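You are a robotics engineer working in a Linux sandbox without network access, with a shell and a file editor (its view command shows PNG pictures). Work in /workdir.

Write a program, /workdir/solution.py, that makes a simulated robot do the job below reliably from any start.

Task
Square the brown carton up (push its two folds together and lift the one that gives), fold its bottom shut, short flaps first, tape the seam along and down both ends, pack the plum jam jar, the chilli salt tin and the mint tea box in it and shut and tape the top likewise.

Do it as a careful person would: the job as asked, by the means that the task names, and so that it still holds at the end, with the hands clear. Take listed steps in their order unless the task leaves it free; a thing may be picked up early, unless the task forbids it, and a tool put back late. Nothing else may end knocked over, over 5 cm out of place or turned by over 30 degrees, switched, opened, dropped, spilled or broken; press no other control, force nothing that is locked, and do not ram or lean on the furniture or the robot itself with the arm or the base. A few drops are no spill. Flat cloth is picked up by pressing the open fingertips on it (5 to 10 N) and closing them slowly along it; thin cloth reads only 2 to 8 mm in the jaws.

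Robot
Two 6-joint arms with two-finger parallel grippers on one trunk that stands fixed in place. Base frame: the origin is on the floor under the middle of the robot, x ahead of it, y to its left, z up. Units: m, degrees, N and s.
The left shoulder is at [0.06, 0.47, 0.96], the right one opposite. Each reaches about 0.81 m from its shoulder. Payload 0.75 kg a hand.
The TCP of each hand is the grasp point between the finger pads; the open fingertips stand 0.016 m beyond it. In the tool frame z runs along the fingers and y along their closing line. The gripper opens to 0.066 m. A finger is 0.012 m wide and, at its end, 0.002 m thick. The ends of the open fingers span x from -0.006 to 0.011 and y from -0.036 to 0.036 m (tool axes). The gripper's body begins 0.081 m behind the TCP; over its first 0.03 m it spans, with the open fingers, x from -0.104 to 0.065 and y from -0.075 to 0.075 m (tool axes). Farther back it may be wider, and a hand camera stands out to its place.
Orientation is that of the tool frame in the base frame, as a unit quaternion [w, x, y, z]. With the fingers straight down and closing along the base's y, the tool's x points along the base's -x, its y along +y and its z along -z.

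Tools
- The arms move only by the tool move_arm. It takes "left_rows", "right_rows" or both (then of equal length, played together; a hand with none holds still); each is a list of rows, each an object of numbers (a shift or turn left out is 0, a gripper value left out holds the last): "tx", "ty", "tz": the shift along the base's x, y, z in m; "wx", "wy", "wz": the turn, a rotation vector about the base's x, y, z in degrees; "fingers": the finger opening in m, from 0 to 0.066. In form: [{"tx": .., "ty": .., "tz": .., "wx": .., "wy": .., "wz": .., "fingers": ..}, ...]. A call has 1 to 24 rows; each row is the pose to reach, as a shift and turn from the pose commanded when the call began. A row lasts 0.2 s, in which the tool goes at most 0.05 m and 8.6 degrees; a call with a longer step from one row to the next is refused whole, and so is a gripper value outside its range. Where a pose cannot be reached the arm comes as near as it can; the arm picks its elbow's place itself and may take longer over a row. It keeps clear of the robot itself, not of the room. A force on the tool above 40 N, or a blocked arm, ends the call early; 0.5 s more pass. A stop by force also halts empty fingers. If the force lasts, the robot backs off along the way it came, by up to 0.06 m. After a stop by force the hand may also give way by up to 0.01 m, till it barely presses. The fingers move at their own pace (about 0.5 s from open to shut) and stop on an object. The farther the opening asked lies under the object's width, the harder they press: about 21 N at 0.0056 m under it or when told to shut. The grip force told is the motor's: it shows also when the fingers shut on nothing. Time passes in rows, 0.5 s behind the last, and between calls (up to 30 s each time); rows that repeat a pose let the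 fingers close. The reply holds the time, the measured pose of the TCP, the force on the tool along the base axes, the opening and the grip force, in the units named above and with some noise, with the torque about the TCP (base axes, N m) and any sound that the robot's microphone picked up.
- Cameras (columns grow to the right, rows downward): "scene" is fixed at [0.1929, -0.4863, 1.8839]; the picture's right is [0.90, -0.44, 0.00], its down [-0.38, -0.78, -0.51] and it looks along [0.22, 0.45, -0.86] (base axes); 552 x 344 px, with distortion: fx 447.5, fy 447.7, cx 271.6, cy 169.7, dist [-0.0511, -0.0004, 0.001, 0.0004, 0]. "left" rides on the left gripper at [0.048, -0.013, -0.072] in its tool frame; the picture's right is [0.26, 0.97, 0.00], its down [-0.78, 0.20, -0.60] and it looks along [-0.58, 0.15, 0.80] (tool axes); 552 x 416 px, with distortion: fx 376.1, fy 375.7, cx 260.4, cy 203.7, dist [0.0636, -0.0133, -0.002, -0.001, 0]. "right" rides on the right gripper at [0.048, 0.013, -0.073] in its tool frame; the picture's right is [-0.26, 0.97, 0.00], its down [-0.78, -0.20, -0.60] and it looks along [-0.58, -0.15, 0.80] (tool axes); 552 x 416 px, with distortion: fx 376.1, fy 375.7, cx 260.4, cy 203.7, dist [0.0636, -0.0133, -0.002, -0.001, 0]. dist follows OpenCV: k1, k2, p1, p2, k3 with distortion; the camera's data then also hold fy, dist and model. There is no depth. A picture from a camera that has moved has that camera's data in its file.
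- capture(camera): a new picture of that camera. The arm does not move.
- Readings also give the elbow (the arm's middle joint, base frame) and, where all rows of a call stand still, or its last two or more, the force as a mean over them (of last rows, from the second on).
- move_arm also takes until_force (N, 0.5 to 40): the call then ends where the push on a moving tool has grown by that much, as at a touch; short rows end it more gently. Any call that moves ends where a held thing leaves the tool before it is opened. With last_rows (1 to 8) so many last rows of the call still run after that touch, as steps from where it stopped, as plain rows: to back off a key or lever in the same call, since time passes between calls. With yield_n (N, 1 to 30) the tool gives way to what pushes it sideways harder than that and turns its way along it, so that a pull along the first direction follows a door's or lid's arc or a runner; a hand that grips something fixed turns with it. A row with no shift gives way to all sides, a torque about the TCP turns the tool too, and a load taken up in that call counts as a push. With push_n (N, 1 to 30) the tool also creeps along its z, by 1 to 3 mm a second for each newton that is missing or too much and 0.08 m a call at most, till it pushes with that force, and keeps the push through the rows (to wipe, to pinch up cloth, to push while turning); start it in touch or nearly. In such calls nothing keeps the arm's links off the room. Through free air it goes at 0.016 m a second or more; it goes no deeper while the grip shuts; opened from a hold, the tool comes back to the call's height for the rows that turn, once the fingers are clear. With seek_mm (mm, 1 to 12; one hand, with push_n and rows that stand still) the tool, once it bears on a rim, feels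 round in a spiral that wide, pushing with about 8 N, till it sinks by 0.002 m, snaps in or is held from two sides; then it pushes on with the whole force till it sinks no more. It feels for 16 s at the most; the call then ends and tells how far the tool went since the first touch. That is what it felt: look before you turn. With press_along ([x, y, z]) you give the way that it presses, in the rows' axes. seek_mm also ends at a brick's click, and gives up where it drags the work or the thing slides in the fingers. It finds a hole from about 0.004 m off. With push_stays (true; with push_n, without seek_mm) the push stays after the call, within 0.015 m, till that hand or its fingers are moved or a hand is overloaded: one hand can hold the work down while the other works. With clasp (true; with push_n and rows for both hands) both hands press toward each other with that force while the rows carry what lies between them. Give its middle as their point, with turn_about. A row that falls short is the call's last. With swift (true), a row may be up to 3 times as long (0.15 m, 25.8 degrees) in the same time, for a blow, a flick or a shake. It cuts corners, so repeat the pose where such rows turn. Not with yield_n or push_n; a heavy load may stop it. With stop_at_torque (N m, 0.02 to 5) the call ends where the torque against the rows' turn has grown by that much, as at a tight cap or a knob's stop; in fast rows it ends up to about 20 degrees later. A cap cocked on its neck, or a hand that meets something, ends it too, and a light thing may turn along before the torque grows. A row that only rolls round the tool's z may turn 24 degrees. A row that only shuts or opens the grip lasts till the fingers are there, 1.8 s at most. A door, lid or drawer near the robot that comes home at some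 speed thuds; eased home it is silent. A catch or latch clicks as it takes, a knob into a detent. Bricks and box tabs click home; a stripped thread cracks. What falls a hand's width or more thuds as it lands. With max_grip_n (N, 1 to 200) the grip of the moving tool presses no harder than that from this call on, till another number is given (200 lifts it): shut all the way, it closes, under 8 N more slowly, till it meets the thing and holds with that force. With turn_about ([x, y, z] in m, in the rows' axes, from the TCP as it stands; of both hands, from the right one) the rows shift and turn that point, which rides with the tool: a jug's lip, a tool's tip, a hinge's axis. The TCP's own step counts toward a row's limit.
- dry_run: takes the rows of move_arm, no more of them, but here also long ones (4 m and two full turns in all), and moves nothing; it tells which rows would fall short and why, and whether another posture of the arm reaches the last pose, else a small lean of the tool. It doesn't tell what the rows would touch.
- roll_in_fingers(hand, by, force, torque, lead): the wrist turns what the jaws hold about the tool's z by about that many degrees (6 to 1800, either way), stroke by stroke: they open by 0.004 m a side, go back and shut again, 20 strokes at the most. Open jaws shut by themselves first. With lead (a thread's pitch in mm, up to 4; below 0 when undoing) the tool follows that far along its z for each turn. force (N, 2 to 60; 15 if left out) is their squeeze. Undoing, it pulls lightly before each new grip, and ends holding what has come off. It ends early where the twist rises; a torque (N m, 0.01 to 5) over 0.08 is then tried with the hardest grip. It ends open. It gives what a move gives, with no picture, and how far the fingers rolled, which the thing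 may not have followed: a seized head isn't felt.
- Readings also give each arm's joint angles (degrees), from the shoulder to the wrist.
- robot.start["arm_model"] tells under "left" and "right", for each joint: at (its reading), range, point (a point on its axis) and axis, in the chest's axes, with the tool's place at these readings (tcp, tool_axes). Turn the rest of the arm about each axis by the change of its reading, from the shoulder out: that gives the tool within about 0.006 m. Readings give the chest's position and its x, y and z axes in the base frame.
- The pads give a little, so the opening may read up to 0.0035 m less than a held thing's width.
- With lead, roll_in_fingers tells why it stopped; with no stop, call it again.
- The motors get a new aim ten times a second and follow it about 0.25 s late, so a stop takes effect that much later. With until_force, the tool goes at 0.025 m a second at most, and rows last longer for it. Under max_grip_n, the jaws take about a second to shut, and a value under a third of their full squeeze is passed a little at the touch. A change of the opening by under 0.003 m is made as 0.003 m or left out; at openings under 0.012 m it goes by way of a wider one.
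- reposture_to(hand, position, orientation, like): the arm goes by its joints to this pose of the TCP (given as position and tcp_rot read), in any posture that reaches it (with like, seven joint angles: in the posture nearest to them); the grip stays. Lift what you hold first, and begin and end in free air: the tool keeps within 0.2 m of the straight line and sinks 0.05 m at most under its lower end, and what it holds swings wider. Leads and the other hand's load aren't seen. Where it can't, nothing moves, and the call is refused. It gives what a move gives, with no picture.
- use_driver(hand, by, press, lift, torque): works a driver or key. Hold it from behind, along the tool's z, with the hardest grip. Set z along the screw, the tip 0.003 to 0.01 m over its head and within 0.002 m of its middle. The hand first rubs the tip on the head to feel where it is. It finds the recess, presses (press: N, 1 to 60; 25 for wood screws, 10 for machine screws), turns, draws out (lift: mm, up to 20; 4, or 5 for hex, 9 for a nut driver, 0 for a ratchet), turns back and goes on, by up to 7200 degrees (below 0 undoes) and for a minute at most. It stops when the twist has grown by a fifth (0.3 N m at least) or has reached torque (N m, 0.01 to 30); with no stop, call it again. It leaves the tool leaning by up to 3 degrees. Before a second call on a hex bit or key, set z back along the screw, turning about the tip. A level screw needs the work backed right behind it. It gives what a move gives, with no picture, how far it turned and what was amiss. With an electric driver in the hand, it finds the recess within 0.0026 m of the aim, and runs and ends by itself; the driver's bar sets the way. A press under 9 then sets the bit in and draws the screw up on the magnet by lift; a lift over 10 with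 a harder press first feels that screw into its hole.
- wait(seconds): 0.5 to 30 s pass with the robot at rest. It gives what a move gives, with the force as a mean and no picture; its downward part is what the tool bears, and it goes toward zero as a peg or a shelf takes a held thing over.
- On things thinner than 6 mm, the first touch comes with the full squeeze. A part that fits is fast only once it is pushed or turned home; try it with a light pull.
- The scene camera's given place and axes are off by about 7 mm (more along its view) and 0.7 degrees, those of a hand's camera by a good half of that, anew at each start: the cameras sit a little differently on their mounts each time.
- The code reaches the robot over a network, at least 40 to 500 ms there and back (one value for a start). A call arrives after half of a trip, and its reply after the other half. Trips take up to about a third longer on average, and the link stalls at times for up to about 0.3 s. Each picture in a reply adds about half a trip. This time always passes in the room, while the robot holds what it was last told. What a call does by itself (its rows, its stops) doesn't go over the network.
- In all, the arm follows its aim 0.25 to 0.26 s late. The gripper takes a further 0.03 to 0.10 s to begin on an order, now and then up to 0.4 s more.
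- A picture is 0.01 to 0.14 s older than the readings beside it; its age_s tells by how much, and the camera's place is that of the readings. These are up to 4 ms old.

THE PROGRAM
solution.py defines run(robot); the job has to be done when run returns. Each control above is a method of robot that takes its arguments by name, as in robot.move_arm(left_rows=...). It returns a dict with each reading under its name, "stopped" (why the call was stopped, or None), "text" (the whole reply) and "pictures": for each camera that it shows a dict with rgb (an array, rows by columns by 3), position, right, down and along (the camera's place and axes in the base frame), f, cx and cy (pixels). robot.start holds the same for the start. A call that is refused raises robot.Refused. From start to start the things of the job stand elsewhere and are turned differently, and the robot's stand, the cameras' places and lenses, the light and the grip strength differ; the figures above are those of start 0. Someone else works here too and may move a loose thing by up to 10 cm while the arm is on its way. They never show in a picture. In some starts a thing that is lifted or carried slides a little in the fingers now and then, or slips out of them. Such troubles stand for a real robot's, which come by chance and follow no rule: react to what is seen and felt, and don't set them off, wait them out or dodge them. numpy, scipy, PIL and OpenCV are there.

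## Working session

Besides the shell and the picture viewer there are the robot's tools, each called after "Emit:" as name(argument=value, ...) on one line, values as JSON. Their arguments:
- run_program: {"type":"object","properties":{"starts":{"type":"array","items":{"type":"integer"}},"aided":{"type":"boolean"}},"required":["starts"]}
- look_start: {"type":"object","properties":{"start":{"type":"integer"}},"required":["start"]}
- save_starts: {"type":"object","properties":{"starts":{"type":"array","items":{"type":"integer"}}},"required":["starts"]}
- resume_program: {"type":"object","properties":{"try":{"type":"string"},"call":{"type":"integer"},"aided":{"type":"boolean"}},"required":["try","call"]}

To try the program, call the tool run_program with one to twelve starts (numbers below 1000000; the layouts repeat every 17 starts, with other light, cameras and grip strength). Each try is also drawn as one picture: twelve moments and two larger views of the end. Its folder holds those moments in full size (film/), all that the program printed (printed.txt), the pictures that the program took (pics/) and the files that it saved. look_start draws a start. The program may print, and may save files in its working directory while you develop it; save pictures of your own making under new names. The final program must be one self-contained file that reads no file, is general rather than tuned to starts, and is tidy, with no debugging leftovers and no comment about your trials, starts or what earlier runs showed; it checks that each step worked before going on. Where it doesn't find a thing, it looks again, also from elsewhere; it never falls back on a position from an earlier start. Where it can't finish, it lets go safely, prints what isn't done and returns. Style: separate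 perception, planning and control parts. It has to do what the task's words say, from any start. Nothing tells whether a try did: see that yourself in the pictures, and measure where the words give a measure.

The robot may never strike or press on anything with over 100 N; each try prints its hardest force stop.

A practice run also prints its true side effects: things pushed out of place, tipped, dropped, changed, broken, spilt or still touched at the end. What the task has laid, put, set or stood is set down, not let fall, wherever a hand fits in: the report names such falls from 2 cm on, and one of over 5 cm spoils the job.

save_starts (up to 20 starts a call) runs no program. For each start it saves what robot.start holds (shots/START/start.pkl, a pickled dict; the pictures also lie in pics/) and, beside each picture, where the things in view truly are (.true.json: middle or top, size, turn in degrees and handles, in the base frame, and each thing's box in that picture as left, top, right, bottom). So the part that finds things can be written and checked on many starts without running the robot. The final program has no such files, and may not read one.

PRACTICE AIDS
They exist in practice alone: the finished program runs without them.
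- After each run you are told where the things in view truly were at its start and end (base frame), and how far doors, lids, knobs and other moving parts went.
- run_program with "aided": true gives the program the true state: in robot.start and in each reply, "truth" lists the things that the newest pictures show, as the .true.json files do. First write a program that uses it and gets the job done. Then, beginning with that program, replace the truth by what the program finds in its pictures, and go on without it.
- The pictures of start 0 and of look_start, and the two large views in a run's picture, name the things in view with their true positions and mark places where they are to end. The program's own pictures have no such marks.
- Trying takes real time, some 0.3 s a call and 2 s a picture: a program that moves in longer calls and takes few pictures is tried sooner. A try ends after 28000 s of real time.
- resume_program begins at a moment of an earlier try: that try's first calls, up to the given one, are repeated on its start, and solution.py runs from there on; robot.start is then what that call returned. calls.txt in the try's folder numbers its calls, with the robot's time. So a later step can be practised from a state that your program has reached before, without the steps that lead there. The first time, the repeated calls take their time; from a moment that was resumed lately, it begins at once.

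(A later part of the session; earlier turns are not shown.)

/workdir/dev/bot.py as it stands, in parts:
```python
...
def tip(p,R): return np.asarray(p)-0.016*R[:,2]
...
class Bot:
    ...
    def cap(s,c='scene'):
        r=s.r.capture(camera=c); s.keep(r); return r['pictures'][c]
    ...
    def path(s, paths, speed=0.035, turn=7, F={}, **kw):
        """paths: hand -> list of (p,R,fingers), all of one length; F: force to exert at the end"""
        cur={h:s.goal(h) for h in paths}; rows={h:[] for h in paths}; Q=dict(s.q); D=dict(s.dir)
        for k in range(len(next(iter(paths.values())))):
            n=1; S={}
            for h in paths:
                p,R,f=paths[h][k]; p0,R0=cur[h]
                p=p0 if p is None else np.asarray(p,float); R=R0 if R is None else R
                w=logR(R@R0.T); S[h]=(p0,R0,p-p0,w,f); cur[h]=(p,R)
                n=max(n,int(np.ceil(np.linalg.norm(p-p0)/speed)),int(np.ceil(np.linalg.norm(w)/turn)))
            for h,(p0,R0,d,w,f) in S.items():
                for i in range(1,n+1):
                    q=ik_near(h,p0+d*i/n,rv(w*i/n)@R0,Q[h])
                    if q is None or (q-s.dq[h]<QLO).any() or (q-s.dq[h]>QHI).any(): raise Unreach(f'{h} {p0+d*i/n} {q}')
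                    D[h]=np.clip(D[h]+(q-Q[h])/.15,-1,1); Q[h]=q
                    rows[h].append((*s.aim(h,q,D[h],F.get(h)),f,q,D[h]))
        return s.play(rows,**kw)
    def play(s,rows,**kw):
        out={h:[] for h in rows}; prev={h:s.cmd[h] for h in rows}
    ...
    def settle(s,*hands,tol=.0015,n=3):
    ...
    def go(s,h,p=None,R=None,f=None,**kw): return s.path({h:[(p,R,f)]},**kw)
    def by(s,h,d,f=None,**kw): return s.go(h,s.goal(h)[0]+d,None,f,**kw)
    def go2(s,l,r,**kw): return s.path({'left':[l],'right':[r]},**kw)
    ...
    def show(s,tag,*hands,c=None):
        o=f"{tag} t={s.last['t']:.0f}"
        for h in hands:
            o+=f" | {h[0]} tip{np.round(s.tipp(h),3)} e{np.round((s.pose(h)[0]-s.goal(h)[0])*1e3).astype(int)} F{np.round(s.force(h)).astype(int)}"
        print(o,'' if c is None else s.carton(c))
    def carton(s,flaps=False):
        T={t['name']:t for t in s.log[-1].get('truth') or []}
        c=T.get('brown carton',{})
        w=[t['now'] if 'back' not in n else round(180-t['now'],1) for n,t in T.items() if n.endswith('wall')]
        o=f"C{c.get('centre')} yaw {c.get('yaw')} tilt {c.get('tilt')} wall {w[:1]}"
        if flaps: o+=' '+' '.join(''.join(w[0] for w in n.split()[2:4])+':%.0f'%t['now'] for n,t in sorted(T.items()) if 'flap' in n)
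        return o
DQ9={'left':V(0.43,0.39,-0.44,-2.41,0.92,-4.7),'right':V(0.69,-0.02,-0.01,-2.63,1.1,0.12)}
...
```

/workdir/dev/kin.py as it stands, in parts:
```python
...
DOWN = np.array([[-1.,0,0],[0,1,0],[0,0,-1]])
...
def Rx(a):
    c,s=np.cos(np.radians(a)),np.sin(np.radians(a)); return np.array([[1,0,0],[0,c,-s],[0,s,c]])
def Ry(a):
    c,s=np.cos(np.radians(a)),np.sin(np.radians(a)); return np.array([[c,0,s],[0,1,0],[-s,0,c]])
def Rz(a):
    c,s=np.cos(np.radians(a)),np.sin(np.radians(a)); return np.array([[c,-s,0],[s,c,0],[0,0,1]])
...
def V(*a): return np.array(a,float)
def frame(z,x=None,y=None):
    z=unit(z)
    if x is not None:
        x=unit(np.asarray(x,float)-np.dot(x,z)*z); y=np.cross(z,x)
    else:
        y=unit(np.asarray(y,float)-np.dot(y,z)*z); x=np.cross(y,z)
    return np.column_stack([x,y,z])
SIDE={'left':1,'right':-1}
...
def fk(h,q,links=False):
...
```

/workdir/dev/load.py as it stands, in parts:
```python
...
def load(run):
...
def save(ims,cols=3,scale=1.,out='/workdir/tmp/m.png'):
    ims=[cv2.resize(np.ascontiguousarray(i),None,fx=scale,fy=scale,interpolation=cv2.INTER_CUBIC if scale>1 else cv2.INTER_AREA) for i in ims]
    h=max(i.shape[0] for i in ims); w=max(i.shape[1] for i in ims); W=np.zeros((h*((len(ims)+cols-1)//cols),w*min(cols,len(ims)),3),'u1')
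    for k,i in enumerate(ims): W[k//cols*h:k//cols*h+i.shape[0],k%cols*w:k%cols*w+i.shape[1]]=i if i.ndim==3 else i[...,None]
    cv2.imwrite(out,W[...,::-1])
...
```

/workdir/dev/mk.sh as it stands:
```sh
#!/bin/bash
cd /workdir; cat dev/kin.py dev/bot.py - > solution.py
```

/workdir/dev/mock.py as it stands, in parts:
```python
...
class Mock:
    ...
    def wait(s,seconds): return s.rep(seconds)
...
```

Emit:
run_program(starts=[9], aided=true)

```text
start 9: the program ran to its end; ended at 77 s after 41 calls; force stops 0; side effects: carton front bottom is still touched; picture: runs/026_start9/film.png
truly, at the start (base frame, m): brown carton middle [0.415, 0.07, 0.742], turned -90.0 degrees; plum jam jar middle [0.583, -0.303, 0.775], turned 97.0 degrees; brown carton inside top [0.372, 0.07, 0.818], turned -90.0 degrees; chilli salt tin middle [0.494, -0.313, 0.77], turned 97.0 degrees; mint tea box middle [0.404, -0.324, 0.777], turned 97.0 degrees; brown carton left bottom flap middle [0.332, 0.1, 0.748], turned to 0.0 degrees (shut 90.0, open 0.0); brown carton front bottom flap middle [0.328, 0.07, 0.742], turned to 0.0 degrees (shut 90.0, open 0.0); brown carton left wall middle [0.415, 0.1, 0.748], turned to 2.0 degrees (shut 90.0, open 0.0); pantry tray middle [0.494, -0.313, 0.746], turned 97.0 degrees; brown carton right wall middle [0.414, -0.11, 0.744], turned to 2.0 degrees (shut 90.0, open 0.0); brown carton left top flap middle [0.497, 0.1, 0.748], turned to 0.0 degrees (shut 90.0, open 0.0); brown carton front top flap middle [0.501, 0.07, 0.742], turned to 0.0 degrees (shut 90.0, open 0.0); brown carton back wall middle [0.414, -0.08, 0.751], turned to 178.0 degrees (shut 90.0, open 0.0); brown carton back bottom flap middle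 [0.328, -0.08, 0.751], turned to 0.0 degrees (shut 90.0, open 0.0); brown carton back top flap middle [0.501, -0.08, 0.751], turned to 0.0 degrees (shut 90.0, open 0.0); red tape gun middle [0.456, 0.35, 0.769], turned 0.0 degrees
truly, at the end (base frame, m): brown carton middle [0.481, 0.075, 0.742], turned -90.0 degrees; plum jam jar middle [0.583, -0.303, 0.775], turned 97.0 degrees; brown carton inside top [0.439, 0.075, 0.819], turned -90.0 degrees; chilli salt tin middle [0.494, -0.313, 0.77], turned 97.0 degrees; mint tea box middle [0.404, -0.324, 0.777], turned 97.0 degrees; brown carton front bottom flap middle [0.395, 0.075, 0.742], turned to -0.1 degrees (shut 90.0, open 0.0); brown carton right wall middle [0.48, -0.041, 0.818], turned to 82.5 degrees (shut 90.0, open 0.0); brown carton right bottom flap middle [0.398, -0.041, 0.818], turned to -0.0 degrees (shut 90.0, open 0.0); brown carton left bottom flap middle [0.399, 0.173, 0.818], turned to 0.1 degrees (shut 90.0, open 0.0); brown carton back wall middle [0.481, 0.056, 0.894], turned to 97.5 degrees (shut 90.0, open 0.0); brown carton back bottom flap middle [0.395, 0.056, 0.894], turned to 0.0 degrees (shut 90.0, open 0.0); brown carton right top flap middle [0.563, -0.042, 0.818], turned to -0.0 degrees (shut 90.0, open 0.0); brown carton left wall middle [0.481, 0.172, 0.818], turned to 82.5 degrees (shut 90.0, open 0.0); brown carton back top flap middle [0.567, 0.055, 0.894], turned to 0.0 degrees (shut 90.0, open 0.0); brown carton front top flap middle [0.567, 0.075, 0.742], turned to 0.0 degrees (shut 90.0, open 0.0); brown carton left top flap middle [0.564, 0.172, 0.818], turned to 0.0 degrees (shut 90.0, open 0.0)
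truly, parts that move: brown carton left bottom flap turns from 90 (shut) to 0 (open) degrees: 0 at the start, 0 to 0.1 on the way, 0.1 at the end; brown carton front bottom flap turns from 90 (shut) to 0 (open) degrees: 0 at the start, -0.1 to 0 on the way, -0.1 at the end; brown carton left wall turns from 90 (shut) to 0 (open) degrees: 2 at the start, 2 to 135 on the way, 82.5 at the end; brown carton right wall turns from 90 (shut) to 0 (open) degrees: 2 at the start, 2 to 135 on the way, 82.5 at the end; brown carton left top flap turns from 90 (shut) to 0 (open) degrees: 0 at the start, 0 to 0 on the way, 0 at the end; brown carton front top flap turns from 90 (shut) to 0 (open) degrees: 0 at the start, 0 to 0 on the way, 0 at the end; brown carton back wall turns from 90 (shut) to 0 (open) degrees: 178 at the start, 45 to 178 on the way, 97.5 at the end; brown carton back bottom flap turns from 90 (shut) to 0 (open) degrees: 0 at the start, 0 to 0 on the way, 0 at the end
C[0.472, 0.07, 0.742] yaw -90.0 tilt 0 wall [2.0]
pin t=26 | l tip[0.355 0.109 0.743] e[ 0 -1  0] F[-3  4 23] C[0.477, 0.07, 0.742] yaw -92.0 tilt 0 wall [2.0] bb:0 bt:0 fb:-0 ft:0 lb:0 lt:0
under t=27 | l tip[0.356 0.11  0.743] e[0 0 0] F[-4  2 22] | r tip[ 0.438 -0.158  0.752] e[-4  3  2] F[ -3 -12   2] C[0.477, 0.071, 0.742] yaw -92.0 tilt 0 wall [2.0]
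a60 t=38 | l tip[0.356 0.11  0.743] e[1 0 0] F[-3  4 22] | r tip[ 0.445 -0.09   0.872] e[ 3 -5 -3] F[ 1 -2  0] C[0.478, 0.072, 0.742] yaw -91.0 tilt 0 wall [58.0]
a75 t=42 | l tip[0.356 0.11  0.743] e[1 0 0] F[-2  3 21] | r tip[ 0.446 -0.055  0.888] e[ 4 -5 -1] F[-2 -4  1] C[0.478, 0.072, 0.742] yaw -91.0 tilt 0 wall [73.3]
a90 t=45 | l tip[0.356 0.11  0.743] e[1 0 0] F[-3  4 23] | r tip[ 0.447 -0.022  0.896] e[ 5 -4  1] F[-3 -5  1] C[0.478, 0.072, 0.742] yaw -91.0 tilt 0 wall [88.5]
a35 t=49 | r tip[ 0.442 -0.134  0.83 ] e[0 0 0] F[0 1 2] C[0.478, 0.072, 0.742] yaw -91.0 tilt 0 wall [34.2]
a110 t=54 | r tip[0.447 0.022 0.889] e[ 5 -4  0] F[-3 -4  1] C[0.478, 0.072, 0.742] yaw -91.0 tilt 0 wall [108.3]
a55 t=59 | r tip[ 0.441 -0.096  0.865] e[-1  0 -2] F[ 5  3 -1] C[0.479, 0.072, 0.742] yaw -91.0 tilt 0 wall [54.5]
a125 t=63 | r tip[0.447 0.052 0.875] e[ 5 -5  2] F[-4 -4  1] C[0.479, 0.072, 0.742] yaw -91.0 tilt 0 wall [123.2]
a70 t=68 | r tip[ 0.441 -0.061  0.884] e[-1  0 -2] F[ 4  2 -1] C[0.479, 0.072, 0.742] yaw -91.0 tilt 0 wall [70.2]
a140 t=72 | r tip[0.45  0.077 0.858] e[ 8 -6  9] F[ -8 -13   8] C[0.481, 0.075, 0.742] yaw -90.0 tilt 0 wall [135.0]
a75 t=76 | r tip[ 0.442 -0.05   0.887] e[ 0  0 -2] F[ 4  3 -1] C[0.481, 0.075, 0.742] yaw -90.0 tilt 0 wall [82.5]
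```

```bash
cd /workdir; tail -6 runs/026_start9/calls.txt; cat >> dev/bot.py <<'EOF'
def claspR(h,phi,beta=52):
    s=SIDE[h]; u=Ry(phi)@Z; b=np.radians(beta); return frame(-(np.sin(b)*u+np.cos(b)*V(0,s,0)),x=u)
def clasp(c,phi,gap,A=np.eye(3),sh=0,f=.066):
    """both tools on the short walls of a carton whose middle is c"""
    o={}
    for h in SIDE:
        Rr=A@claspR(h,phi); o[h]=(tip(c+A@V(0,SIDE[h]*(.109+gap),0),Rr),Rr,f)
    return o
def run2(b,seq,**kw): return b.path({h:[o[h] for o in seq] for h in SIDE},**kw)
EOF
dev/mk.sh <<'EOF'
@guarded
def run(robot,S):
    b=S['b']=Bot(robot,DQ9,'026_start9')
    A=Rz(-1); O=V(.472,.07,0); W=lambda x,y,z:O+A@V(x,y,z); A=Rz(0)
    def hook(p,t=18): RR=A@Rx(t)@DOWN; return (p-RR@V(0,-.025,.016),RR,.05)
    def arc(a,h=0):
        c,s=np.cos(np.radians(a)),np.sin(np.radians(a)); t=np.interp(a,[45,100],[18,45]); m=np.radians(min(t-5,90-a)); d=np.interp(a,[30,80],[.0105,.02])
        return hook(W(-.03,-.105-.152*c-.002*s+d*np.sin(m),.747+.152*s-d*np.cos(m)+h),t)
    b.wait(20)
    b.path({R:[arc(k) for k in np.linspace(140,70,8)[1:]]},speed=.012); b.cap(); b.show('rel',R,c=0)
    b.wait(20); b.cap(); b.show('later',R,c=0)
    b.by(L,V(0,0,.006)); b.by(L,V(-.03,0,.02))
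    b.go2((V(.30,.27,.92),None,0),(V(.42,-.15,.93),None,.066)); b.cap()
    T=b.truth; c=(V(*T['brown carton left wall']['centre'])+V(*T['brown carton right wall']['centre']))/2; print(c,b.carton())
    run2(b,[clasp(c+V(0,0,.05),-45,.04),clasp(c,-45,.012)]); b.settle(L,R)
    F={L:V(0,-5,0),R:V(0,5,0)}
    run2(b,[clasp(c,-45,-.002)],speed=.005,F=F); b.show('clasp',L,R)
    c1=V(c[0]-.03,c[1],.91); c2=V(.36,c[1],.91)
    run2(b,[clasp(c1,-45,-.002)],speed=.02,F=F); b.cap(); b.show('up',L,R,c=0)
    run2(b,[clasp(c1+(c2-c1)*k,-45+90*k,-.002) for k in np.linspace(0,1,10)[1:]],F=F); b.cap(); b.show('turned',L,R,c=0)
    c2[2]=.8635
    run2(b,[clasp(c2,45,-.002)],speed=.01,F=F); b.cap(); b.show('down',L,R,c=1)
    run2(b,[clasp(c2,45,.03)],speed=.01); run2(b,[clasp(c2+V(0,0,.08),20,.07)]); b.cap(); b.show('free',c=1)
EOF
python3 dev/mock.py 9 026 72
```

```text
36 67.7 s move_arm
37 68.2 s capture
38 72.1 s move_arm
39 72.5 s capture
40 76.5 s move_arm
41 77.0 s capture
['solution.py", line 176, in run', 'solution.py", line 219, in run', 'olution.py", line 204, in run2', 'olution.py", line 107, in path'] <run_path>.Unreach: right [ 0.4721 -0.0309  0.8554] [ 46.429   34.4323  99.151  173.0237   9.7833 -52.2989]
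mock done, t=119
```

```bash
cd /workdir; cat >> dev/bot.py <<'EOF'
def pinch(c,T,phi,f,A=np.eye(3),back=0):
    """both tools on the near short flaps of a tube with middle c, turned by T about y"""
    o={}
    for h in SIDE:
        Rr=A@Ry(T+phi)@DOWN; o[h]=(c+A@Ry(T)@V(-.1095,SIDE[h]*.105,0)-back*Rr[:,2],Rr,f)
    return o
EOF
dev/mk.sh <<'EOF'
@guarded
def run(robot,S):
    b=S['b']=Bot(robot,DQ9,'026_start9')
    A=Rz(-1); O=V(.472,.07,0); W=lambda x,y,z:O+A@V(x,y,z); A=Rz(0)
    def hook(p,t=18): RR=A@Rx(t)@DOWN; return (p-RR@V(0,-.025,.016),RR,.05)
    def arc(a,h=0):
        c,s=np.cos(np.radians(a)),np.sin(np.radians(a)); t=np.interp(a,[45,100],[18,45]); m=np.radians(min(t-5,90-a)); d=np.interp(a,[30,80],[.0105,.02])
        return hook(W(-.03,-.105-.152*c-.002*s+d*np.sin(m),.747+.152*s-d*np.cos(m)+h),t)
    b.wait(20)
    b.path({R:[arc(k) for k in np.linspace(140,70,8)[1:]]},speed=.012); b.cap(); b.show('rel',R,c=0)
    b.wait(20); b.cap(); b.show('later',R,c=0)
    b.by(L,V(0,0,.006)); b.by(L,V(-.02,0,.02))
    b.go2((V(.31,.2,.86),None,0),(V(.42,-.12,.93),None,.05)); b.go2((V(.30,.2,.88),Ry(-50)@DOWN,.05),(V(.30,-.1,.9),Ry(-50)@DOWN,.05)); b.cap()
    T=b.truth; c=(V(*T['brown carton left wall']['centre'])+V(*T['brown carton right wall']['centre']))/2; print(c,b.carton())
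    run2(b,[pinch(c,0,-55,.05,back=.05)]); b.settle(L,R)
    run2(b,[pinch(c,0,-55,.05)],speed=.015); run2(b,[pinch(c,0,-55,0)]); b.show('pinch',L,R)
    c1=V(c[0]-.02,c[1],.90); c2=V(.40,c[1],.90)
    run2(b,[pinch(c1,0,-55,0)],speed=.02); b.cap(); b.show('up',L,R,c=0)
    run2(b,[pinch(c1+(c2-c1)*k,90*k,-55,0) for k in np.linspace(0,1,10)[1:]]); b.cap(); b.show('turned',L,R,c=0)
    c2[2]=.8635
    run2(b,[pinch(c2,90,-55,0)],speed=.01); b.cap(); b.show('down',L,R,c=1)
    run2(b,[pinch(c2,90,-55,.04)],speed=.01); run2(b,[pinch(c2,90,-55,.04,back=.06)]); b.cap(); b.show('free',c=1)
EOF
python3 dev/mock.py 9 026 72
```

```text
['solution.py", line 176, in run', 'solution.py", line 229, in run', 'olution.py", line 204, in run2', 'olution.py", line 107, in path'] <run_path>.Unreach: right [0.3567 0.023  0.9839] None
mock done, t=128
```

```bash
cd /workdir; sed -i 's/c1=V(c\[0\]-.02,c\[1\],.90); c2=V(.40,c\[1\],.90)/c1=V(c[0]-.02,.05,.87); c2=V(.37,.03,.89)/; s/,-55,/,-62,/g' solution.py; python3 dev/mock.py 9 026 72
```

```text
MOCK: command out of reach right [ 0.3745 -0.0725  1.0194]
MOCK: command out of reach right [ 0.3748 -0.0726  1.0193]
['solution.py", line 176, in run', 'solution.py", line 232, in run', 'olution.py", line 204, in run2', 'olution.py", line 107, in path'] <run_path>.Unreach: right [ 0.3841 -0.075   0.9995] None
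mock done, t=134
```

```bash
cd /workdir; sed -i 's/c1=V(c\[0\]-.02,.05,.87); c2=V(.37,.03,.89)/c1=V(c[0]-.02,.03,.88); c2=V(.345,.0,.885)/' solution.py; python3 dev/mock.py 9 026 72
```

```text
MOCK: command out of reach left [0.391  0.1035 1.0206]
mock done, t=135
```

Emit:
resume_program(try="026_start9", call=38, aided=true)

```text
start 9: the program ran to its end; ended at 128 s after 10 calls; force stops 0; side effects: tape gun was pushed out of place; carton front bottom is still touched; carton back bottom is still touched; picture: runs/027_start9/film.png
truly, at the start (base frame, m): brown carton middle [0.415, 0.07, 0.742], turned -90.0 degrees; plum jam jar middle [0.583, -0.303, 0.775], turned 97.0 degrees; brown carton inside top [0.372, 0.07, 0.818], turned -90.0 degrees; chilli salt tin middle [0.494, -0.313, 0.77], turned 97.0 degrees; mint tea box middle [0.404, -0.324, 0.777], turned 97.0 degrees; brown carton left bottom flap middle [0.332, 0.1, 0.748], turned to 0.0 degrees (shut 90.0, open 0.0); brown carton front bottom flap middle [0.328, 0.07, 0.742], turned to 0.0 degrees (shut 90.0, open 0.0); brown carton left wall middle [0.415, 0.1, 0.748], turned to 2.0 degrees (shut 90.0, open 0.0); pantry tray middle [0.494, -0.313, 0.746], turned 97.0 degrees; brown carton right wall middle [0.414, -0.11, 0.744], turned to 2.0 degrees (shut 90.0, open 0.0); brown carton left top flap middle [0.497, 0.1, 0.748], turned to 0.0 degrees (shut 90.0, open 0.0); brown carton front top flap middle [0.501, 0.07, 0.742], turned to 0.0 degrees (shut 90.0, open 0.0); brown carton back wall middle [0.414, -0.08, 0.751], turned to 178.0 degrees (shut 90.0, open 0.0); brown carton back bottom flap middle [0.328, -0.08, 0.751], turned to 0.0 degrees (shut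 90.0, open 0.0); brown carton back top flap middle [0.501, -0.08, 0.751], turned to 0.0 degrees (shut 90.0, open 0.0); red tape gun middle [0.456, 0.35, 0.769], turned 0.0 degrees
truly, at the end (base frame, m): brown carton middle [0.415, 0.25, 0.864], turned -14.0 degrees; plum jam jar middle [0.583, -0.303, 0.775], turned 97.0 degrees; brown carton inside top [0.346, 0.277, 0.911], turned -14.0 degrees; chilli salt tin middle [0.494, -0.313, 0.77], turned 97.0 degrees; mint tea box middle [0.404, -0.324, 0.777], turned 97.0 degrees; brown carton front bottom flap middle [0.358, 0.191, 0.891], turned to -1.4 degrees (shut 90.0, open 0.0); brown carton left bottom flap middle [0.277, 0.258, 0.852], turned to 0.1 degrees (shut 90.0, open 0.0); brown carton left wall middle [0.332, 0.314, 0.827], turned to 71.7 degrees (shut 90.0, open 0.0); brown carton back bottom flap middle [0.304, 0.292, 0.995], turned to -0.4 degrees (shut 90.0, open 0.0); brown carton right bottom flap middle [0.39, 0.23, 1.032], turned to -0.0 degrees (shut 90.0, open 0.0); brown carton back wall middle [0.362, 0.35, 0.968], turned to 108.3 degrees (shut 90.0, open 0.0); brown carton right wall middle [0.445, 0.286, 1.006], turned to 71.7 degrees (shut 90.0, open 0.0); brown carton front top flap middle [0.472, 0.309, 0.838], turned to 1.5 degrees (shut 90.0, open 0.0); brown carton left top flap middle [0.388, 0.369, 0.802], turned to 2.5 degrees (shut 90.0, open 0.0); brown carton back top flap middle [0.419, 0.408, 0.941], turned to 0.0 degrees (shut 90.0, open 0.0); brown carton right top flap middle [0.5, 0.342, 0.98], turned to -0.0 degrees (shut 90.0, open 0.0)
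truly, parts that move: brown carton left bottom flap turns from 90 (shut) to 0 (open) degrees: 0 at the start, 0 to 0.1 on the way, 0.1 at the end; brown carton front bottom flap turns from 90 (shut) to 0 (open) degrees: 0 at the start, -1.5 to 2.4 on the way, -1.4 at the end; brown carton left wall turns from 90 (shut) to 0 (open) degrees: 2 at the start, 2 to 135 on the way, 71.7 at the end; brown carton right wall turns from 90 (shut) to 0 (open) degrees: 2 at the start, 2 to 135 on the way, 71.7 at the end; brown carton left top flap turns from 90 (shut) to 0 (open) degrees: 0 at the start, 0 to 2.7 on the way, 2.5 at the end; brown carton front top flap turns from 90 (shut) to 0 (open) degrees: 0 at the start, 0 to 1.7 on the way, 1.5 at the end; brown carton back wall turns from 90 (shut) to 0 (open) degrees: 178 at the start, 45 to 178 on the way, 108.3 at the end; brown carton back bottom flap turns from 90 (shut) to 0 (open) degrees: 0 at the start, -0.4 to 0 on the way, -0.4 at the end
rel t=97 | r tip[ 0.441 -0.061  0.884] e[-1  0 -2] F[ 4  3 -1] C[0.482, 0.077, 0.742] yaw -90.0 tilt 0 wall [92.7]
later t=118 | r tip[ 0.442 -0.063  0.886] e[ 0 -2  1] F[1 1 0] C[0.482, 0.076, 0.742] yaw -90.0 tilt 0 wall [92.7]
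[0.3885 0.3    0.9165] C[0.415, 0.25, 0.864] yaw -14.0 tilt 64 wall [71.6]
['solution.py", line 176, in run', 'solution.py", line 225, in run', 'olution.py", line 204, in run2', 'olution.py", line 107, in path'] <run_path>.Unreach: right [0.2421 0.1622 0.9355] None
```

```bash
cd /workdir; cat >> dev/bot.py <<'EOF'
def boxpts(x0,x1,y0,y1,z0,z1,d=9):
    g=np.stack(np.meshgrid(*[np.linspace(a,b,max(2,int(abs(b-a)/d)+2)) for a,b in((x0,x1),(y0,y1),(z0,z1))],indexing='ij'),-1).reshape(-1,3)
    return g[(np.isin(g[:,0],(x0,x1)).astype(int)+np.isin(g[:,1],(y0,y1))+np.isin(g[:,2],(z0,z1)))>=2]
FING=np.array([[x,y,z] for z in np.arange(16,-79,-6.) for x in np.linspace(np.interp(-z,[-16,50],[-3,-28]),np.interp(-z,[-16,35,45],[6,18,28]),4) for y in (np.interp(-z,[-16,50],[0,5]),np.interp(-z,[-16,28,45],[2,22,26]))])
PARTS={'rail':boxpts(-20,20,-78,78,-100,-78),'cam':boxpts(45,66,-21,21,-94,-72),'bump':boxpts(-120,-65,-25,25,-143,-98),'mount':boxpts(-65,45,-20,20,-110,-90),'wrist':boxpts(-30,30,-32,32,-215,-100)}
def handpts(h,p,R,f,q=None):
    o={k:v+(V(0,-13*SIDE[h],0) if k=='cam' else 0) for k,v in PARTS.items()}
    F=FING+V(0,f*500,0); F=np.r_[F,F*V(1,-1,1)]; o['finger']=F[F[:,2]<-6]; o['tip']=F[F[:,2]>=-6]
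    o={k:p+v@R.T/1e3 for k,v in o.items()}
    if q is not None:
        pts=fk(h,q,True)[2]; a=frame(pts[3]-pts[2],x=V(0,0,1.)+V(1e-3,0,0)); o['fore']=pts[2]+boxpts(-30,30,-30,30,0,300,25)@a.T/1e3
    return o
def boxdist(P,B):
    c,A,hs=B[:3]; d=np.abs((P-c)@A)-hs
    return np.linalg.norm(np.maximum(d,0),axis=1)+np.minimum(d.max(1),0)
def panels(c,T,th=90,fl={}):
    """boxes of a carton: middle c, axes T (tube axis, left, front to back)"""
    o=[]; s=Rx(-th+180)@V(0,1,0)*V(1,1,1); s=V(0,-np.cos(np.radians(th)),np.sin(np.radians(th))); X=V(1,0,0); Y=V(0,1,0); ns=np.cross(s,X)*-1
    ns=V(0,s[2],-s[1])
    for n,m,t,out,w,hh in(('f',-.075*s,Y,-Z,.105,.0485),('b',.075*s,Y,Z,.105,.0485),('l',.105*Y,s,ns,.075,.0445),('r',-.105*Y,s,-ns,.075,.0445)):
        o.append((c+T@m,T@np.column_stack([X,t,out]),V(hh,w,.002),n))
        for e,sg in(('b',-1),('t',1)):
            a=np.radians(fl.get(n+e,0)); d=sg*X*np.cos(a)-out*np.sin(a)
            o.append((c+T@(m+sg*hh*X+.0375*d),T@np.column_stack([d,t,np.cross(d,t)]),V(.0375,w-.003,.002),n+e))
    return o
I3=np.eye(3)
ROOM=[(V(.6,0,.69),I3,V(.6,1,.05),'table'),(V(0,0,.733),I3,V(.18,.6,.1),'platform')]
def things(b):
    o=[]
    for n,t in b.truth.items():
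        if n.endswith(('jar','tin','box')): o.append((V(*t['centre']),Rz(t['yaw']),V(.027,.027,.033),n[-3:]))
        if n.endswith('gun'):
            G=Rz(t['yaw']); g=V(*t['centre'])+G@V(.1415,-.0505,0)
            o+=[(g+G@V(-.1075,.0605,0),G,V(.052,.052,.03),'roll'),(g+G@V(-.23,.0335,0),G,V(.065,.012,.018),'handle'),(g+G@V(-.03,.01,0),G,V(.045,.025,.03),'nose')]
    return o
def check(s,rows):
    worst={}
    for k in range(len(next(iter(rows.values())))):
        H={}
        for h in SIDE:
            q=rows[h][k][3] if h in rows else s.q[h]
            if h in rows and rows[h][k][2] is not None: s.f[h]=rows[h][k][2]
            H[h]=handpts(h,*fk(h,q),s.f[h],q)
        for h in rows:
            for n,P in H[h].items():
                if n=='tip' and not s.tips: continue
                for B in ROOM+s.obst:
                    d=boxdist(P,B).min()
                    if d<worst.get((h[0],n,B[3]),.004): worst[h[0],n,B[3]]=d
        a,c=(np.concatenate(list(H[h].values())) for h in SIDE); d=cKDTree(a).query(c,distance_upper_bound=.03)[0].min()
        if d<worst.get(('l','r','hands'),.015): worst['l','r','hands']=d
    if worst: print('MOCK: t=%.0f line %d close'%(s.last['t'],[f.lineno for f in traceback.extract_stack() if f.name=='run' and 'solution' in f.filename][-1]),' '.join('%s-%s-%s:%.0f'%(*k,v*1e3) for k,v in worst.items()))
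from scipy.spatial import cKDTree
import traceback
Bot.obst=[]; Bot.tips=False; Bot.f={'left':0,'right':0}
EOF
python3 - <<'EOF'
import re
s=open('/workdir/dev/bot.py').read()
s=s.replace("        return s.play(rows,**kw)\n    def play","        if type(s.r).__name__=='Mock': check(s,rows)\n        return s.play(rows,**kw)\n    def play")
open('/workdir/dev/bot.py','w').write(s)
EOF
cat runs/027_start9/calls.txt | tail -12
dev/mk.sh <<'EOF'
@guarded
def run(robot,S):
    b=S['b']=Bot(robot,DQ9,'027_start9'); b.cap()
    T=b.truth; c=V(.482,.073,.817); b.obst=panels(c,I3)+things(b); b.f={L:0,R:.05}
    b.by(L,V(0,0,.006)); b.by(L,V(-.04,0,.04))
    b.go2((V(.30,.14,.88),None,0),(V(.42,-.12,.93),None,.05)); b.go2((V(.29,.178,.88),Ry(-50)@DOWN,.05),(V(.30,-.06,.9),Ry(-50)@DOWN,.05)); b.cap()
    run2(b,[pinch(c,0,-62,.05,back=.05)]); b.settle(L,R)
    run2(b,[pinch(c,0,-62,.05)],speed=.015); run2(b,[pinch(c,0,-62,0)]); b.show('pinch',L,R); b.obst=things(b)
    c1=V(c[0]-.02,.03,.88); c2=V(.345,.0,.885)
    run2(b,[pinch(c1,0,-62,0)],speed=.02); b.cap(); b.show('up',L,R,c=0)
    run2(b,[pinch(c1+(c2-c1)*k,90*k,-62,0) for k in np.linspace(0,1,10)[1:]]); b.cap(); b.show('turned',L,R,c=0)
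    c2[2]=.8635
    run2(b,[pinch(c2,90,-62,0)],speed=.01); b.cap(); b.show('down',L,R,c=1); b.obst=panels(c2,Ry(90))
    run2(b,[pinch(c2,90,-62,.04)],speed=.01); run2(b,[pinch(c2+V(0,0,.035),90,-75,.04)]); b.cap(); b.show('free',c=1)
EOF
python3 dev/mock.py 9 027 118
```

```text
37 68.2 s capture
38 72.1 s move_arm
39 93.0 s wait
40 96.8 s move_arm
41 97.2 s capture
42 118.4 s wait
43 118.8 s capture
44 120.3 s move_arm
45 121.4 s move_arm
46 123.2 s move_arm
47 126.8 s move_arm
48 127.2 s capture
MOCK: t=119 line 271 close l-rail-platform:-2
MOCK: t=129 line 274 close l-finger-lb:-0 r-finger-rb:-0
mock done, t=138
```

```bash
cd /workdir; sed -i 's/b.by(L,V(-.04,0,.04))/b.by(L,V(-.01,0,.02)); b.by(L,V(-.02,0,.06))/' solution.py; python3 dev/mock.py 9 027 118
```

```text
MOCK: t=129 line 274 close l-finger-lb:-0 r-finger-rb:-0
mock done, t=138
```

Emit:
resume_program(try="027_start9", call=43, aided=true)

```text
start 9: the program ran to its end; ended at 151 s after 22 calls; force stops 0; side effects: tape gun was pushed out of place; picture: runs/028_start9/film.png
truly, at the start (base frame, m): brown carton middle [0.415, 0.07, 0.742], turned -90.0 degrees; plum jam jar middle [0.583, -0.303, 0.775], turned 97.0 degrees; brown carton inside top [0.372, 0.07, 0.818], turned -90.0 degrees; chilli salt tin middle [0.494, -0.313, 0.77], turned 97.0 degrees; mint tea box middle [0.404, -0.324, 0.777], turned 97.0 degrees; brown carton left bottom flap middle [0.332, 0.1, 0.748], turned to 0.0 degrees (shut 90.0, open 0.0); brown carton front bottom flap middle [0.328, 0.07, 0.742], turned to 0.0 degrees (shut 90.0, open 0.0); brown carton left wall middle [0.415, 0.1, 0.748], turned to 2.0 degrees (shut 90.0, open 0.0); pantry tray middle [0.494, -0.313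, 0.746], turned 97.0 degrees; brown carton right wall middle [0.414, -0.11, 0.744], turned to 2.0 degrees (shut 90.0, open 0.0); brown carton left top flap middle [0.497, 0.1, 0.748], turned to 0.0 degrees (shut 90.0, open 0.0); brown carton front top flap middle [0.501, 0.07, 0.742], turned to 0.0 degrees (shut 90.0, open 0.0); brown carton back wall middle [0.414, -0.08, 0.751], turned to 178.0 degrees (shut 90.0, open 0.0); brown carton back bottom flap middle [0.328, -0.08, 0.751], turned to 0.0 degrees (shut 90.0, open 0.0); brown carton back top flap middle [0.501, -0.08, 0.751], turned to 0.0 degrees (shut 90.0, open 0.0); red tape gun middle [0.456, 0.35, 0.769], turned 0.0 degrees
truly, at the end (base frame, m): brown carton middle [0.406, 0.23, 0.742], turned -45.0 degrees; plum jam jar middle [0.583, -0.303, 0.775], turned 97.0 degrees; chilli salt tin middle [0.494, -0.313, 0.77], turned 97.0 degrees; mint tea box middle [0.404, -0.324, 0.777], turned 97.0 degrees; brown carton back bottom flap middle [0.347, 0.167, 0.896], turned to -1.0 degrees (shut 90.0, open 0.0); brown carton back wall middle [0.408, 0.228, 0.895], turned to 91.1 degrees (shut 90.0, open 0.0); brown carton right bottom flap middle [0.425, 0.095, 0.818], turned to 0.0 degrees (shut 90.0, open 0.0); brown carton left bottom flap middle [0.273, 0.246, 0.819], turned to 0.0 degrees (shut 90.0, open 0.0); brown carton back top flap middle [0.468, 0.289, 0.895], turned to 0.1 degrees (shut 90.0, open 0.0); brown carton front bottom flap middle [0.345, 0.169, 0.742], turned to 0.5 degrees (shut 90.0, open 0.0); brown carton right top flap middle [0.541, 0.212, 0.818], turned to 0.0 degrees (shut 90.0, open 0.0); brown carton left top flap middle [0.389, 0.363, 0.819], turned to 0.3 degrees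 (shut 90.0, open 0.0); brown carton front top flap middle [0.467, 0.291, 0.742], turned to 1.1 degrees (shut 90.0, open 0.0); pantry tray middle [0.494, -0.313, 0.746], turned 97.0 degrees; red tape gun middle [0.462, 0.406, 0.769], turned -29.0 degrees
truly, parts that move: brown carton left bottom flap turns from 90 (shut) to 0 (open) degrees: 0 at the start, 0 to 0.1 on the way, 0 at the end; brown carton front bottom flap turns from 90 (shut) to 0 (open) degrees: 0 at the start, -1.9 to 2.4 on the way, 0.5 at the end; brown carton left wall turns from 90 (shut) to 0 (open) degrees: 2 at the start, 2 to 135 on the way, 92.7 at the end; brown carton right wall turns from 90 (shut) to 0 (open) degrees: 2 at the start, 2 to 135 on the way, 88.9 at the end; brown carton left top flap turns from 90 (shut) to 0 (open) degrees: 0 at the start, -0.2 to 6.2 on the way, 0.3 at the end; brown carton front top flap turns from 90 (shut) to 0 (open) degrees: 0 at the start, 0 to 3.8 on the way, 1.1 at the end; brown carton back wall turns from 90 (shut) to 0 (open) degrees: 178 at the start, 45 to 178 on the way, 91.1 at the end; brown carton back bottom flap turns from 90 (shut) to 0 (open) degrees: 0 at the start, -1.2 to 1.5 on the way, -1 at the end
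pinch t=138 | l tip[0.387 0.176 0.81 ] e[ 0 -2  0] F[-2  0  1] | r tip[ 0.386 -0.03   0.81 ] e[-1  2  1] F[-1 -2  2] 
up t=139 | l tip[0.369 0.138 0.873] e[3 3 1] F[ 1  0 -4] | r tip[ 0.366 -0.075  0.872] e[0 0 0] F[ 1  4 -2] C[0.376, 0.193, 0.771] yaw -50.0 tilt 15 wall [92.7]
turned t=145 | l tip[0.339 0.109 0.979] e[ 1  4 -1] F[-3  4 -1] | r tip[ 0.336 -0.105  0.981] e[-2  0  0] F[-4 -4 -2] C[0.406, 0.23, 0.742] yaw -45.0 tilt 0 wall [88.9]
down t=147 | l tip[0.339 0.108 0.959] e[1 3 0] F[ 0 -1  2] | r tip[ 0.336 -0.104  0.959] e[-1  1  0] F[0 0 1] C[0.406, 0.23, 0.742] yaw -45.0 tilt 0 wall [88.9] bb:-1 bt:0 fb:0 ft:1 lb:0 lt:0 rb:0 rt:0
free t=150 C[0.406, 0.23, 0.742] yaw -45.0 tilt 0 wall [88.9] bb:-1 bt:0 fb:0 ft:1 lb:0 lt:0 rb:0 rt:0
```

```bash
cd /workdir; tail -23 runs/028_start9/calls.txt | tr '\n' ';'; python3 - <<'EOF'
exec(open('dev/load.py').read())
L,v=load('028')
for r in L:
    if 't' in r: print(r['t'],np.round(r['left_position'],3),np.round(r['left_contact_force']),np.round(r['right_position'],3),np.round(r['right_contact_force']),[ (t['centre'],t['yaw']) for t in r.get('truth') or [] if t['name']=='brown carton'])
    if r.get('t',0)>139: break
save([x['rgb'] for x in v[:2]],2,1.3)
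EOF
```

```text
43 118.8 s capture;44 119.5 s capture;45 120.8 s move_arm;46 122.0 s move_arm;47 123.3 s move_arm;48 124.8 s move_arm;49 128.4 s move_arm;50 128.8 s capture;51 130.6 s move_arm;52 131.8 s move_arm;53 133.1 s move_arm;54 134.2 s move_arm;55 136.0 s move_arm;56 137.5 s move_arm;57 139.3 s move_arm;58 139.8 s capture;59 144.6 s move_arm;60 145.0 s capture;61 146.7 s move_arm;62 147.2 s capture;63 148.7 s move_arm;64 150.2 s move_arm;65 150.6 s capture;118.8 [0.345 0.116 0.752] [-1.  2. 20.] [ 0.447 -0.069  0.904] [ 1.  0. -1.] [([0.482, 0.076, 0.742], -90.0)]
120.8 [0.345 0.118 0.756] [ 2. -2. -3.] [ 0.447 -0.069  0.904] [ 1.  0. -0.] [([0.482, 0.077, 0.743], -90.0)]
122.0 [0.334 0.117 0.776] [ 1. -2. -3.] [ 0.448 -0.069  0.904] [ 1.  1. -1.] [([0.469, 0.074, 0.752], -91.0)]
123.3 [0.313 0.115 0.834] [ 2. -4. -3.] [ 0.448 -0.069  0.904] [ 1.  1. -0.] [([0.442, 0.074, 0.783], -90.0)]
124.8 [0.299 0.146 0.874] [ 2. -4. -3.] [ 0.426 -0.118  0.932] [ 3.  2. -1.] [([0.42, 0.105, 0.804], -91.0)]
128.4 [0.29  0.182 0.881] [ 1. -3.  3.] [ 0.298 -0.064  0.891] [-1. -2.  1.] [([0.406, 0.226, 0.865], -13.0)]
130.6 [0.325 0.186 0.835] [-1.  1.  1.] [ 0.329 -0.04   0.832] [-1. -2.  1.] [([0.348, 0.203, 0.76], -70.0)]
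131.8 [0.327 0.187 0.834] [-2.  1.  1.] [ 0.33  -0.037  0.833] [-0. -2.  1.] [([0.349, 0.202, 0.76], -69.0)]
133.1 [0.328 0.187 0.838] [ 0. -2. -3.] [ 0.329 -0.037  0.833] [ 1.  3. -2.] [([0.349, 0.202, 0.762], -69.0)]
134.2 [0.328 0.187 0.837] [-1. -1.  1.] [ 0.329 -0.037  0.833] [ 0.  2. -3.] [([0.349, 0.202, 0.761], -69.0)]
136.0 [0.371 0.186 0.814] [-2.  1.  2.] [ 0.372 -0.037  0.81 ] [-1. -3.  2.] [([0.403, 0.215, 0.753], -57.0)]
137.5 [0.371 0.185 0.814] [-2.  0.  1.] [ 0.372 -0.036  0.81 ] [-1. -2.  2.] [([0.403, 0.215, 0.753], -56.0)]
139.3 [0.354 0.145 0.875] [ 1.  0. -4.] [ 0.353 -0.081  0.872] [ 1.  4. -2.] [([0.376, 0.193, 0.771], -50.0)]
```

View /workdir/tmp/m.png

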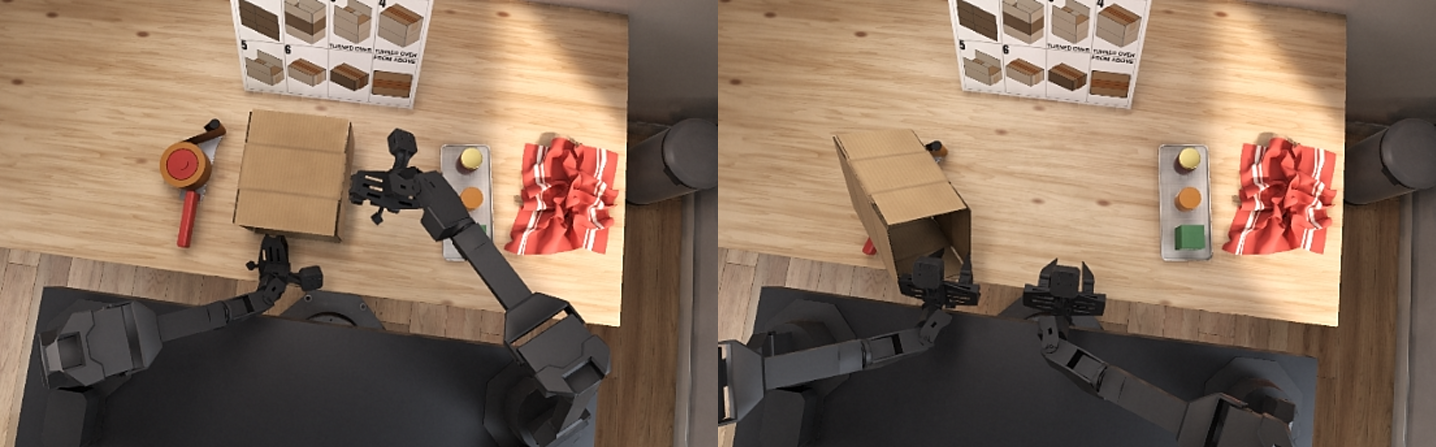

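```bash
cd /workdir; python3 - <<'EOF'
exec(open('dev/load.py').read())
for n in ('026','028'):
  L,v=load(n)
  print([(r['t'],r['left_gripper_width'],r['left_grip_force']) for r in L if 't' in r and (n=='028' and r['t']<130 or 15<r['t']<50)])
EOF
```

```text
[(16.3, 0.0, 16.3), (17.6, 0.0, 16.6), (18.8, 0.0, 16.8), (19.9, 0.0, 16.3), (21.0, 0.0, 16.5), (22.8, 0.0, 16.2), (24.3, 0.0, 15.9), (25.5, 0.0, 16.9), (27.2, 0.0, 17.0), (29.0, 0.0, 16.8), (30.7, 0.0, 16.8), (33.3, 0.0, 16.5), (35.8, 0.0, 16.8), (38.3, 0.0, 16.6), (41.5, 0.0, 16.3), (44.7, 0.0, 16.6), (49.1, 0.0, 16.6)]
[(118.8, 0.0, 16.1), (120.8, 0.0, 17.0), (122.0, 0.0, 16.6), (123.3, 0.0, 16.6), (124.8, 0.0, 16.7), (128.4, 0.0504, 0.0)]
```

```bash
cd /workdir; sed -i 's/b.by(L,V(0,0,.006)); b.by(L,V(-.01,0,.02)); b.by(L,V(-.02,0,.06))/b.by(L,V(0,0,.005)); b.by(L,V(0,0,.005),.014); b.by(L,V(-.018,0,.002),speed=.006); b.by(L,V(-.012,0,.07)); b.cap(); b.show("off",c=0)/' solution.py; python3 dev/mock.py 9 027 118
```

```text
MOCK: t=131 line 274 close l-finger-lb:-0 r-finger-rb:-0
mock done, t=139
```

Emit:
resume_program(try="027_start9", call=43, aided=true)

```text
start 9: the program ran to its end; ended at 152 s after 22 calls; force stops 0; side effects: tape gun was pushed out of place; picture: runs/029_start9/film.png
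truly, at the start (base frame, m): brown carton middle [0.415, 0.07, 0.742], turned -90.0 degrees; plum jam jar middle [0.583, -0.303, 0.775], turned 97.0 degrees; brown carton inside top [0.372, 0.07, 0.818], turned -90.0 degrees; chilli salt tin middle [0.494, -0.313, 0.77], turned 97.0 degrees; mint tea box middle [0.404, -0.324, 0.777], turned 97.0 degrees; brown carton left bottom flap middle [0.332, 0.1, 0.748], turned to 0.0 degrees (shut 90.0, open 0.0); brown carton front bottom flap middle [0.328, 0.07, 0.742], turned to 0.0 degrees (shut 90.0, open 0.0); brown carton left wall middle [0.415, 0.1, 0.748], turned to 2.0 degrees (shut 90.0, open 0.0); pantry tray middle [0.494, -0.313, 0.746], turned 97.0 degrees; brown carton right wall middle [0.414, -0.11, 0.744], turned to 2.0 degrees (shut 90.0, open 0.0); brown carton left top flap middle [0.497, 0.1, 0.748], turned to 0.0 degrees (shut 90.0, open 0.0); brown carton front top flap middle [0.501, 0.07, 0.742], turned to 0.0 degrees (shut 90.0, open 0.0); brown carton back wall middle [0.414, -0.08, 0.751], turned to 178.0 degrees (shut 90.0, open 0.0); brown carton back bottom flap middle [0.328, -0.08, 0.751], turned to 0.0 degrees (shut 90.0, open 0.0); brown carton back top flap middle [0.501, -0.08, 0.751], turned to 0.0 degrees (shut 90.0, open 0.0); red tape gun middle [0.456, 0.35, 0.769], turned 0.0 degrees
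truly, at the end (base frame, m): brown carton middle [0.408, 0.217, 0.742], turned -46.0 degrees; plum jam jar middle [0.583, -0.303, 0.775], turned 97.0 degrees; chilli salt tin middle [0.494, -0.313, 0.77], turned 97.0 degrees; mint tea box middle [0.404, -0.324, 0.777], turned 97.0 degrees; brown carton back bottom flap middle [0.349, 0.154, 0.896], turned to -1.0 degrees (shut 90.0, open 0.0); brown carton back wall middle [0.411, 0.214, 0.895], turned to 91.7 degrees (shut 90.0, open 0.0); brown carton right bottom flap middle [0.425, 0.081, 0.818], turned to 0.0 degrees (shut 90.0, open 0.0); brown carton right wall middle [0.484, 0.139, 0.819], turned to 88.3 degrees (shut 90.0, open 0.0); brown carton back top flap middle [0.472, 0.274, 0.895], turned to 0.1 degrees (shut 90.0, open 0.0); brown carton left bottom flap middle [0.276, 0.235, 0.819], turned to 0.1 degrees (shut 90.0, open 0.0); brown carton front bottom flap middle [0.346, 0.157, 0.742], turned to 0.7 degrees (shut 90.0, open 0.0); brown carton right top flap middle [0.543, 0.196, 0.818], turned to 0.0 degrees (shut 90.0, open 0.0); brown carton left top flap middle [0.394, 0.349, 0.819], turned to 0.5 degrees (shut 90.0, open 0.0); brown carton front top flap middle [0.469, 0.277, 0.742], turned to 1.0 degrees (shut 90.0, open 0.0); pantry tray middle [0.494, -0.313, 0.746], turned 97.0 degrees; red tape gun middle [0.461, 0.401, 0.769], turned -20.0 degrees
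truly, parts that move: brown carton left bottom flap turns from 90 (shut) to 0 (open) degrees: 0 at the start, 0 to 0.1 on the way, 0.1 at the end; brown carton front bottom flap turns from 90 (shut) to 0 (open) degrees: 0 at the start, -1.5 to 1.2 on the way, 0.7 at the end; brown carton left wall turns from 90 (shut) to 0 (open) degrees: 2 at the start, 2 to 98.5 on the way, 93 at the end; brown carton right wall turns from 90 (shut) to 0 (open) degrees: 2 at the start, 2 to 98.5 on the way, 88.3 at the end; brown carton left top flap turns from 90 (shut) to 0 (open) degrees: 0 at the start, -0.1 to 5.5 on the way, 0.5 at the end; brown carton front top flap turns from 90 (shut) to 0 (open) degrees: 0 at the start, 0 to 3.7 on the way, 1 at the end; brown carton back wall turns from 90 (shut) to 0 (open) degrees: 178 at the start, 81.5 to 178 on the way, 91.7 at the end; brown carton back bottom flap turns from 90 (shut) to 0 (open) degrees: 0 at the start, -1.4 to 0.6 on the way, -1 at the end
off t=126 C[0.438, 0.076, 0.778] yaw -91.0 tilt 18 wall [90.7]
pinch t=138 | l tip[0.387 0.178 0.811] e[0 0 1] F[-1  0  2] | r tip[ 0.388 -0.031  0.81 ] e[1 1 0] F[ 0 -2  2] 
up t=140 | l tip[0.368 0.139 0.874] e[2 4 2] F[ 1  0 -3] | r tip[ 0.369 -0.075  0.871] e[ 2  0 -1] F[ 2  2 -2] C[0.38, 0.189, 0.771] yaw -51.0 tilt 15 wall [93.0]
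turned t=145 | l tip[0.338 0.108 0.981] e[1 3 0] F[-5  4 -1] | r tip[ 0.338 -0.106  0.979] e[ 1 -1 -2] F[-4 -4 -1] C[0.408, 0.217, 0.742] yaw -46.0 tilt 0 wall [88.3]
down t=147 | l tip[0.339 0.107 0.958] e[ 1  2 -1] F[ 1 -1  1] | r tip[ 0.338 -0.106  0.957] e[ 1 -1 -2] F[0 1 1] C[0.408, 0.217, 0.742] yaw -46.0 tilt 0 wall [88.3] bb:-1 bt:0 fb:1 ft:1 lb:0 lt:0 rb:0 rt:0
free t=151 C[0.408, 0.217, 0.742] yaw -46.0 tilt 0 wall [88.3] bb:-1 bt:0 fb:1 ft:1 lb:0 lt:0 rb:0 rt:0
```

```bash
cd /workdir; dev/mk.sh <<'EOF'
@guarded
def run(robot,S):
    b=S['b']=Bot(robot,DQ9,'027_start9'); b.cap(L)
    T=b.truth; c=V(.482,.073,.817); b.obst=panels(c,I3)+things(b); b.f={L:0,R:.05}
    b.go(R,V(.44,-.07,.93),Rx(15)@DOWN,0); b.go(R,V(.44,.0,.93)); b.go(R,V(.42,.0,.905),F={R:V(0,0,-4)},speed=.01); b.show('press',R,c=0)
    b.by(L,V(0,0,.005)); b.cap(L); b.by(L,V(0,0,.005),.014); b.cap(L);b.show('open',L,c=1); b.by(L,V(-.018,0,.002),speed=.006); b.cap(L); b.show('back',L,c=1); b.by(L,V(-.012,0,.07)); b.cap(L); b.show("off",L,c=0)
EOF
python3 dev/mock.py 9 027 118
```

```text
mock done, t=126
```

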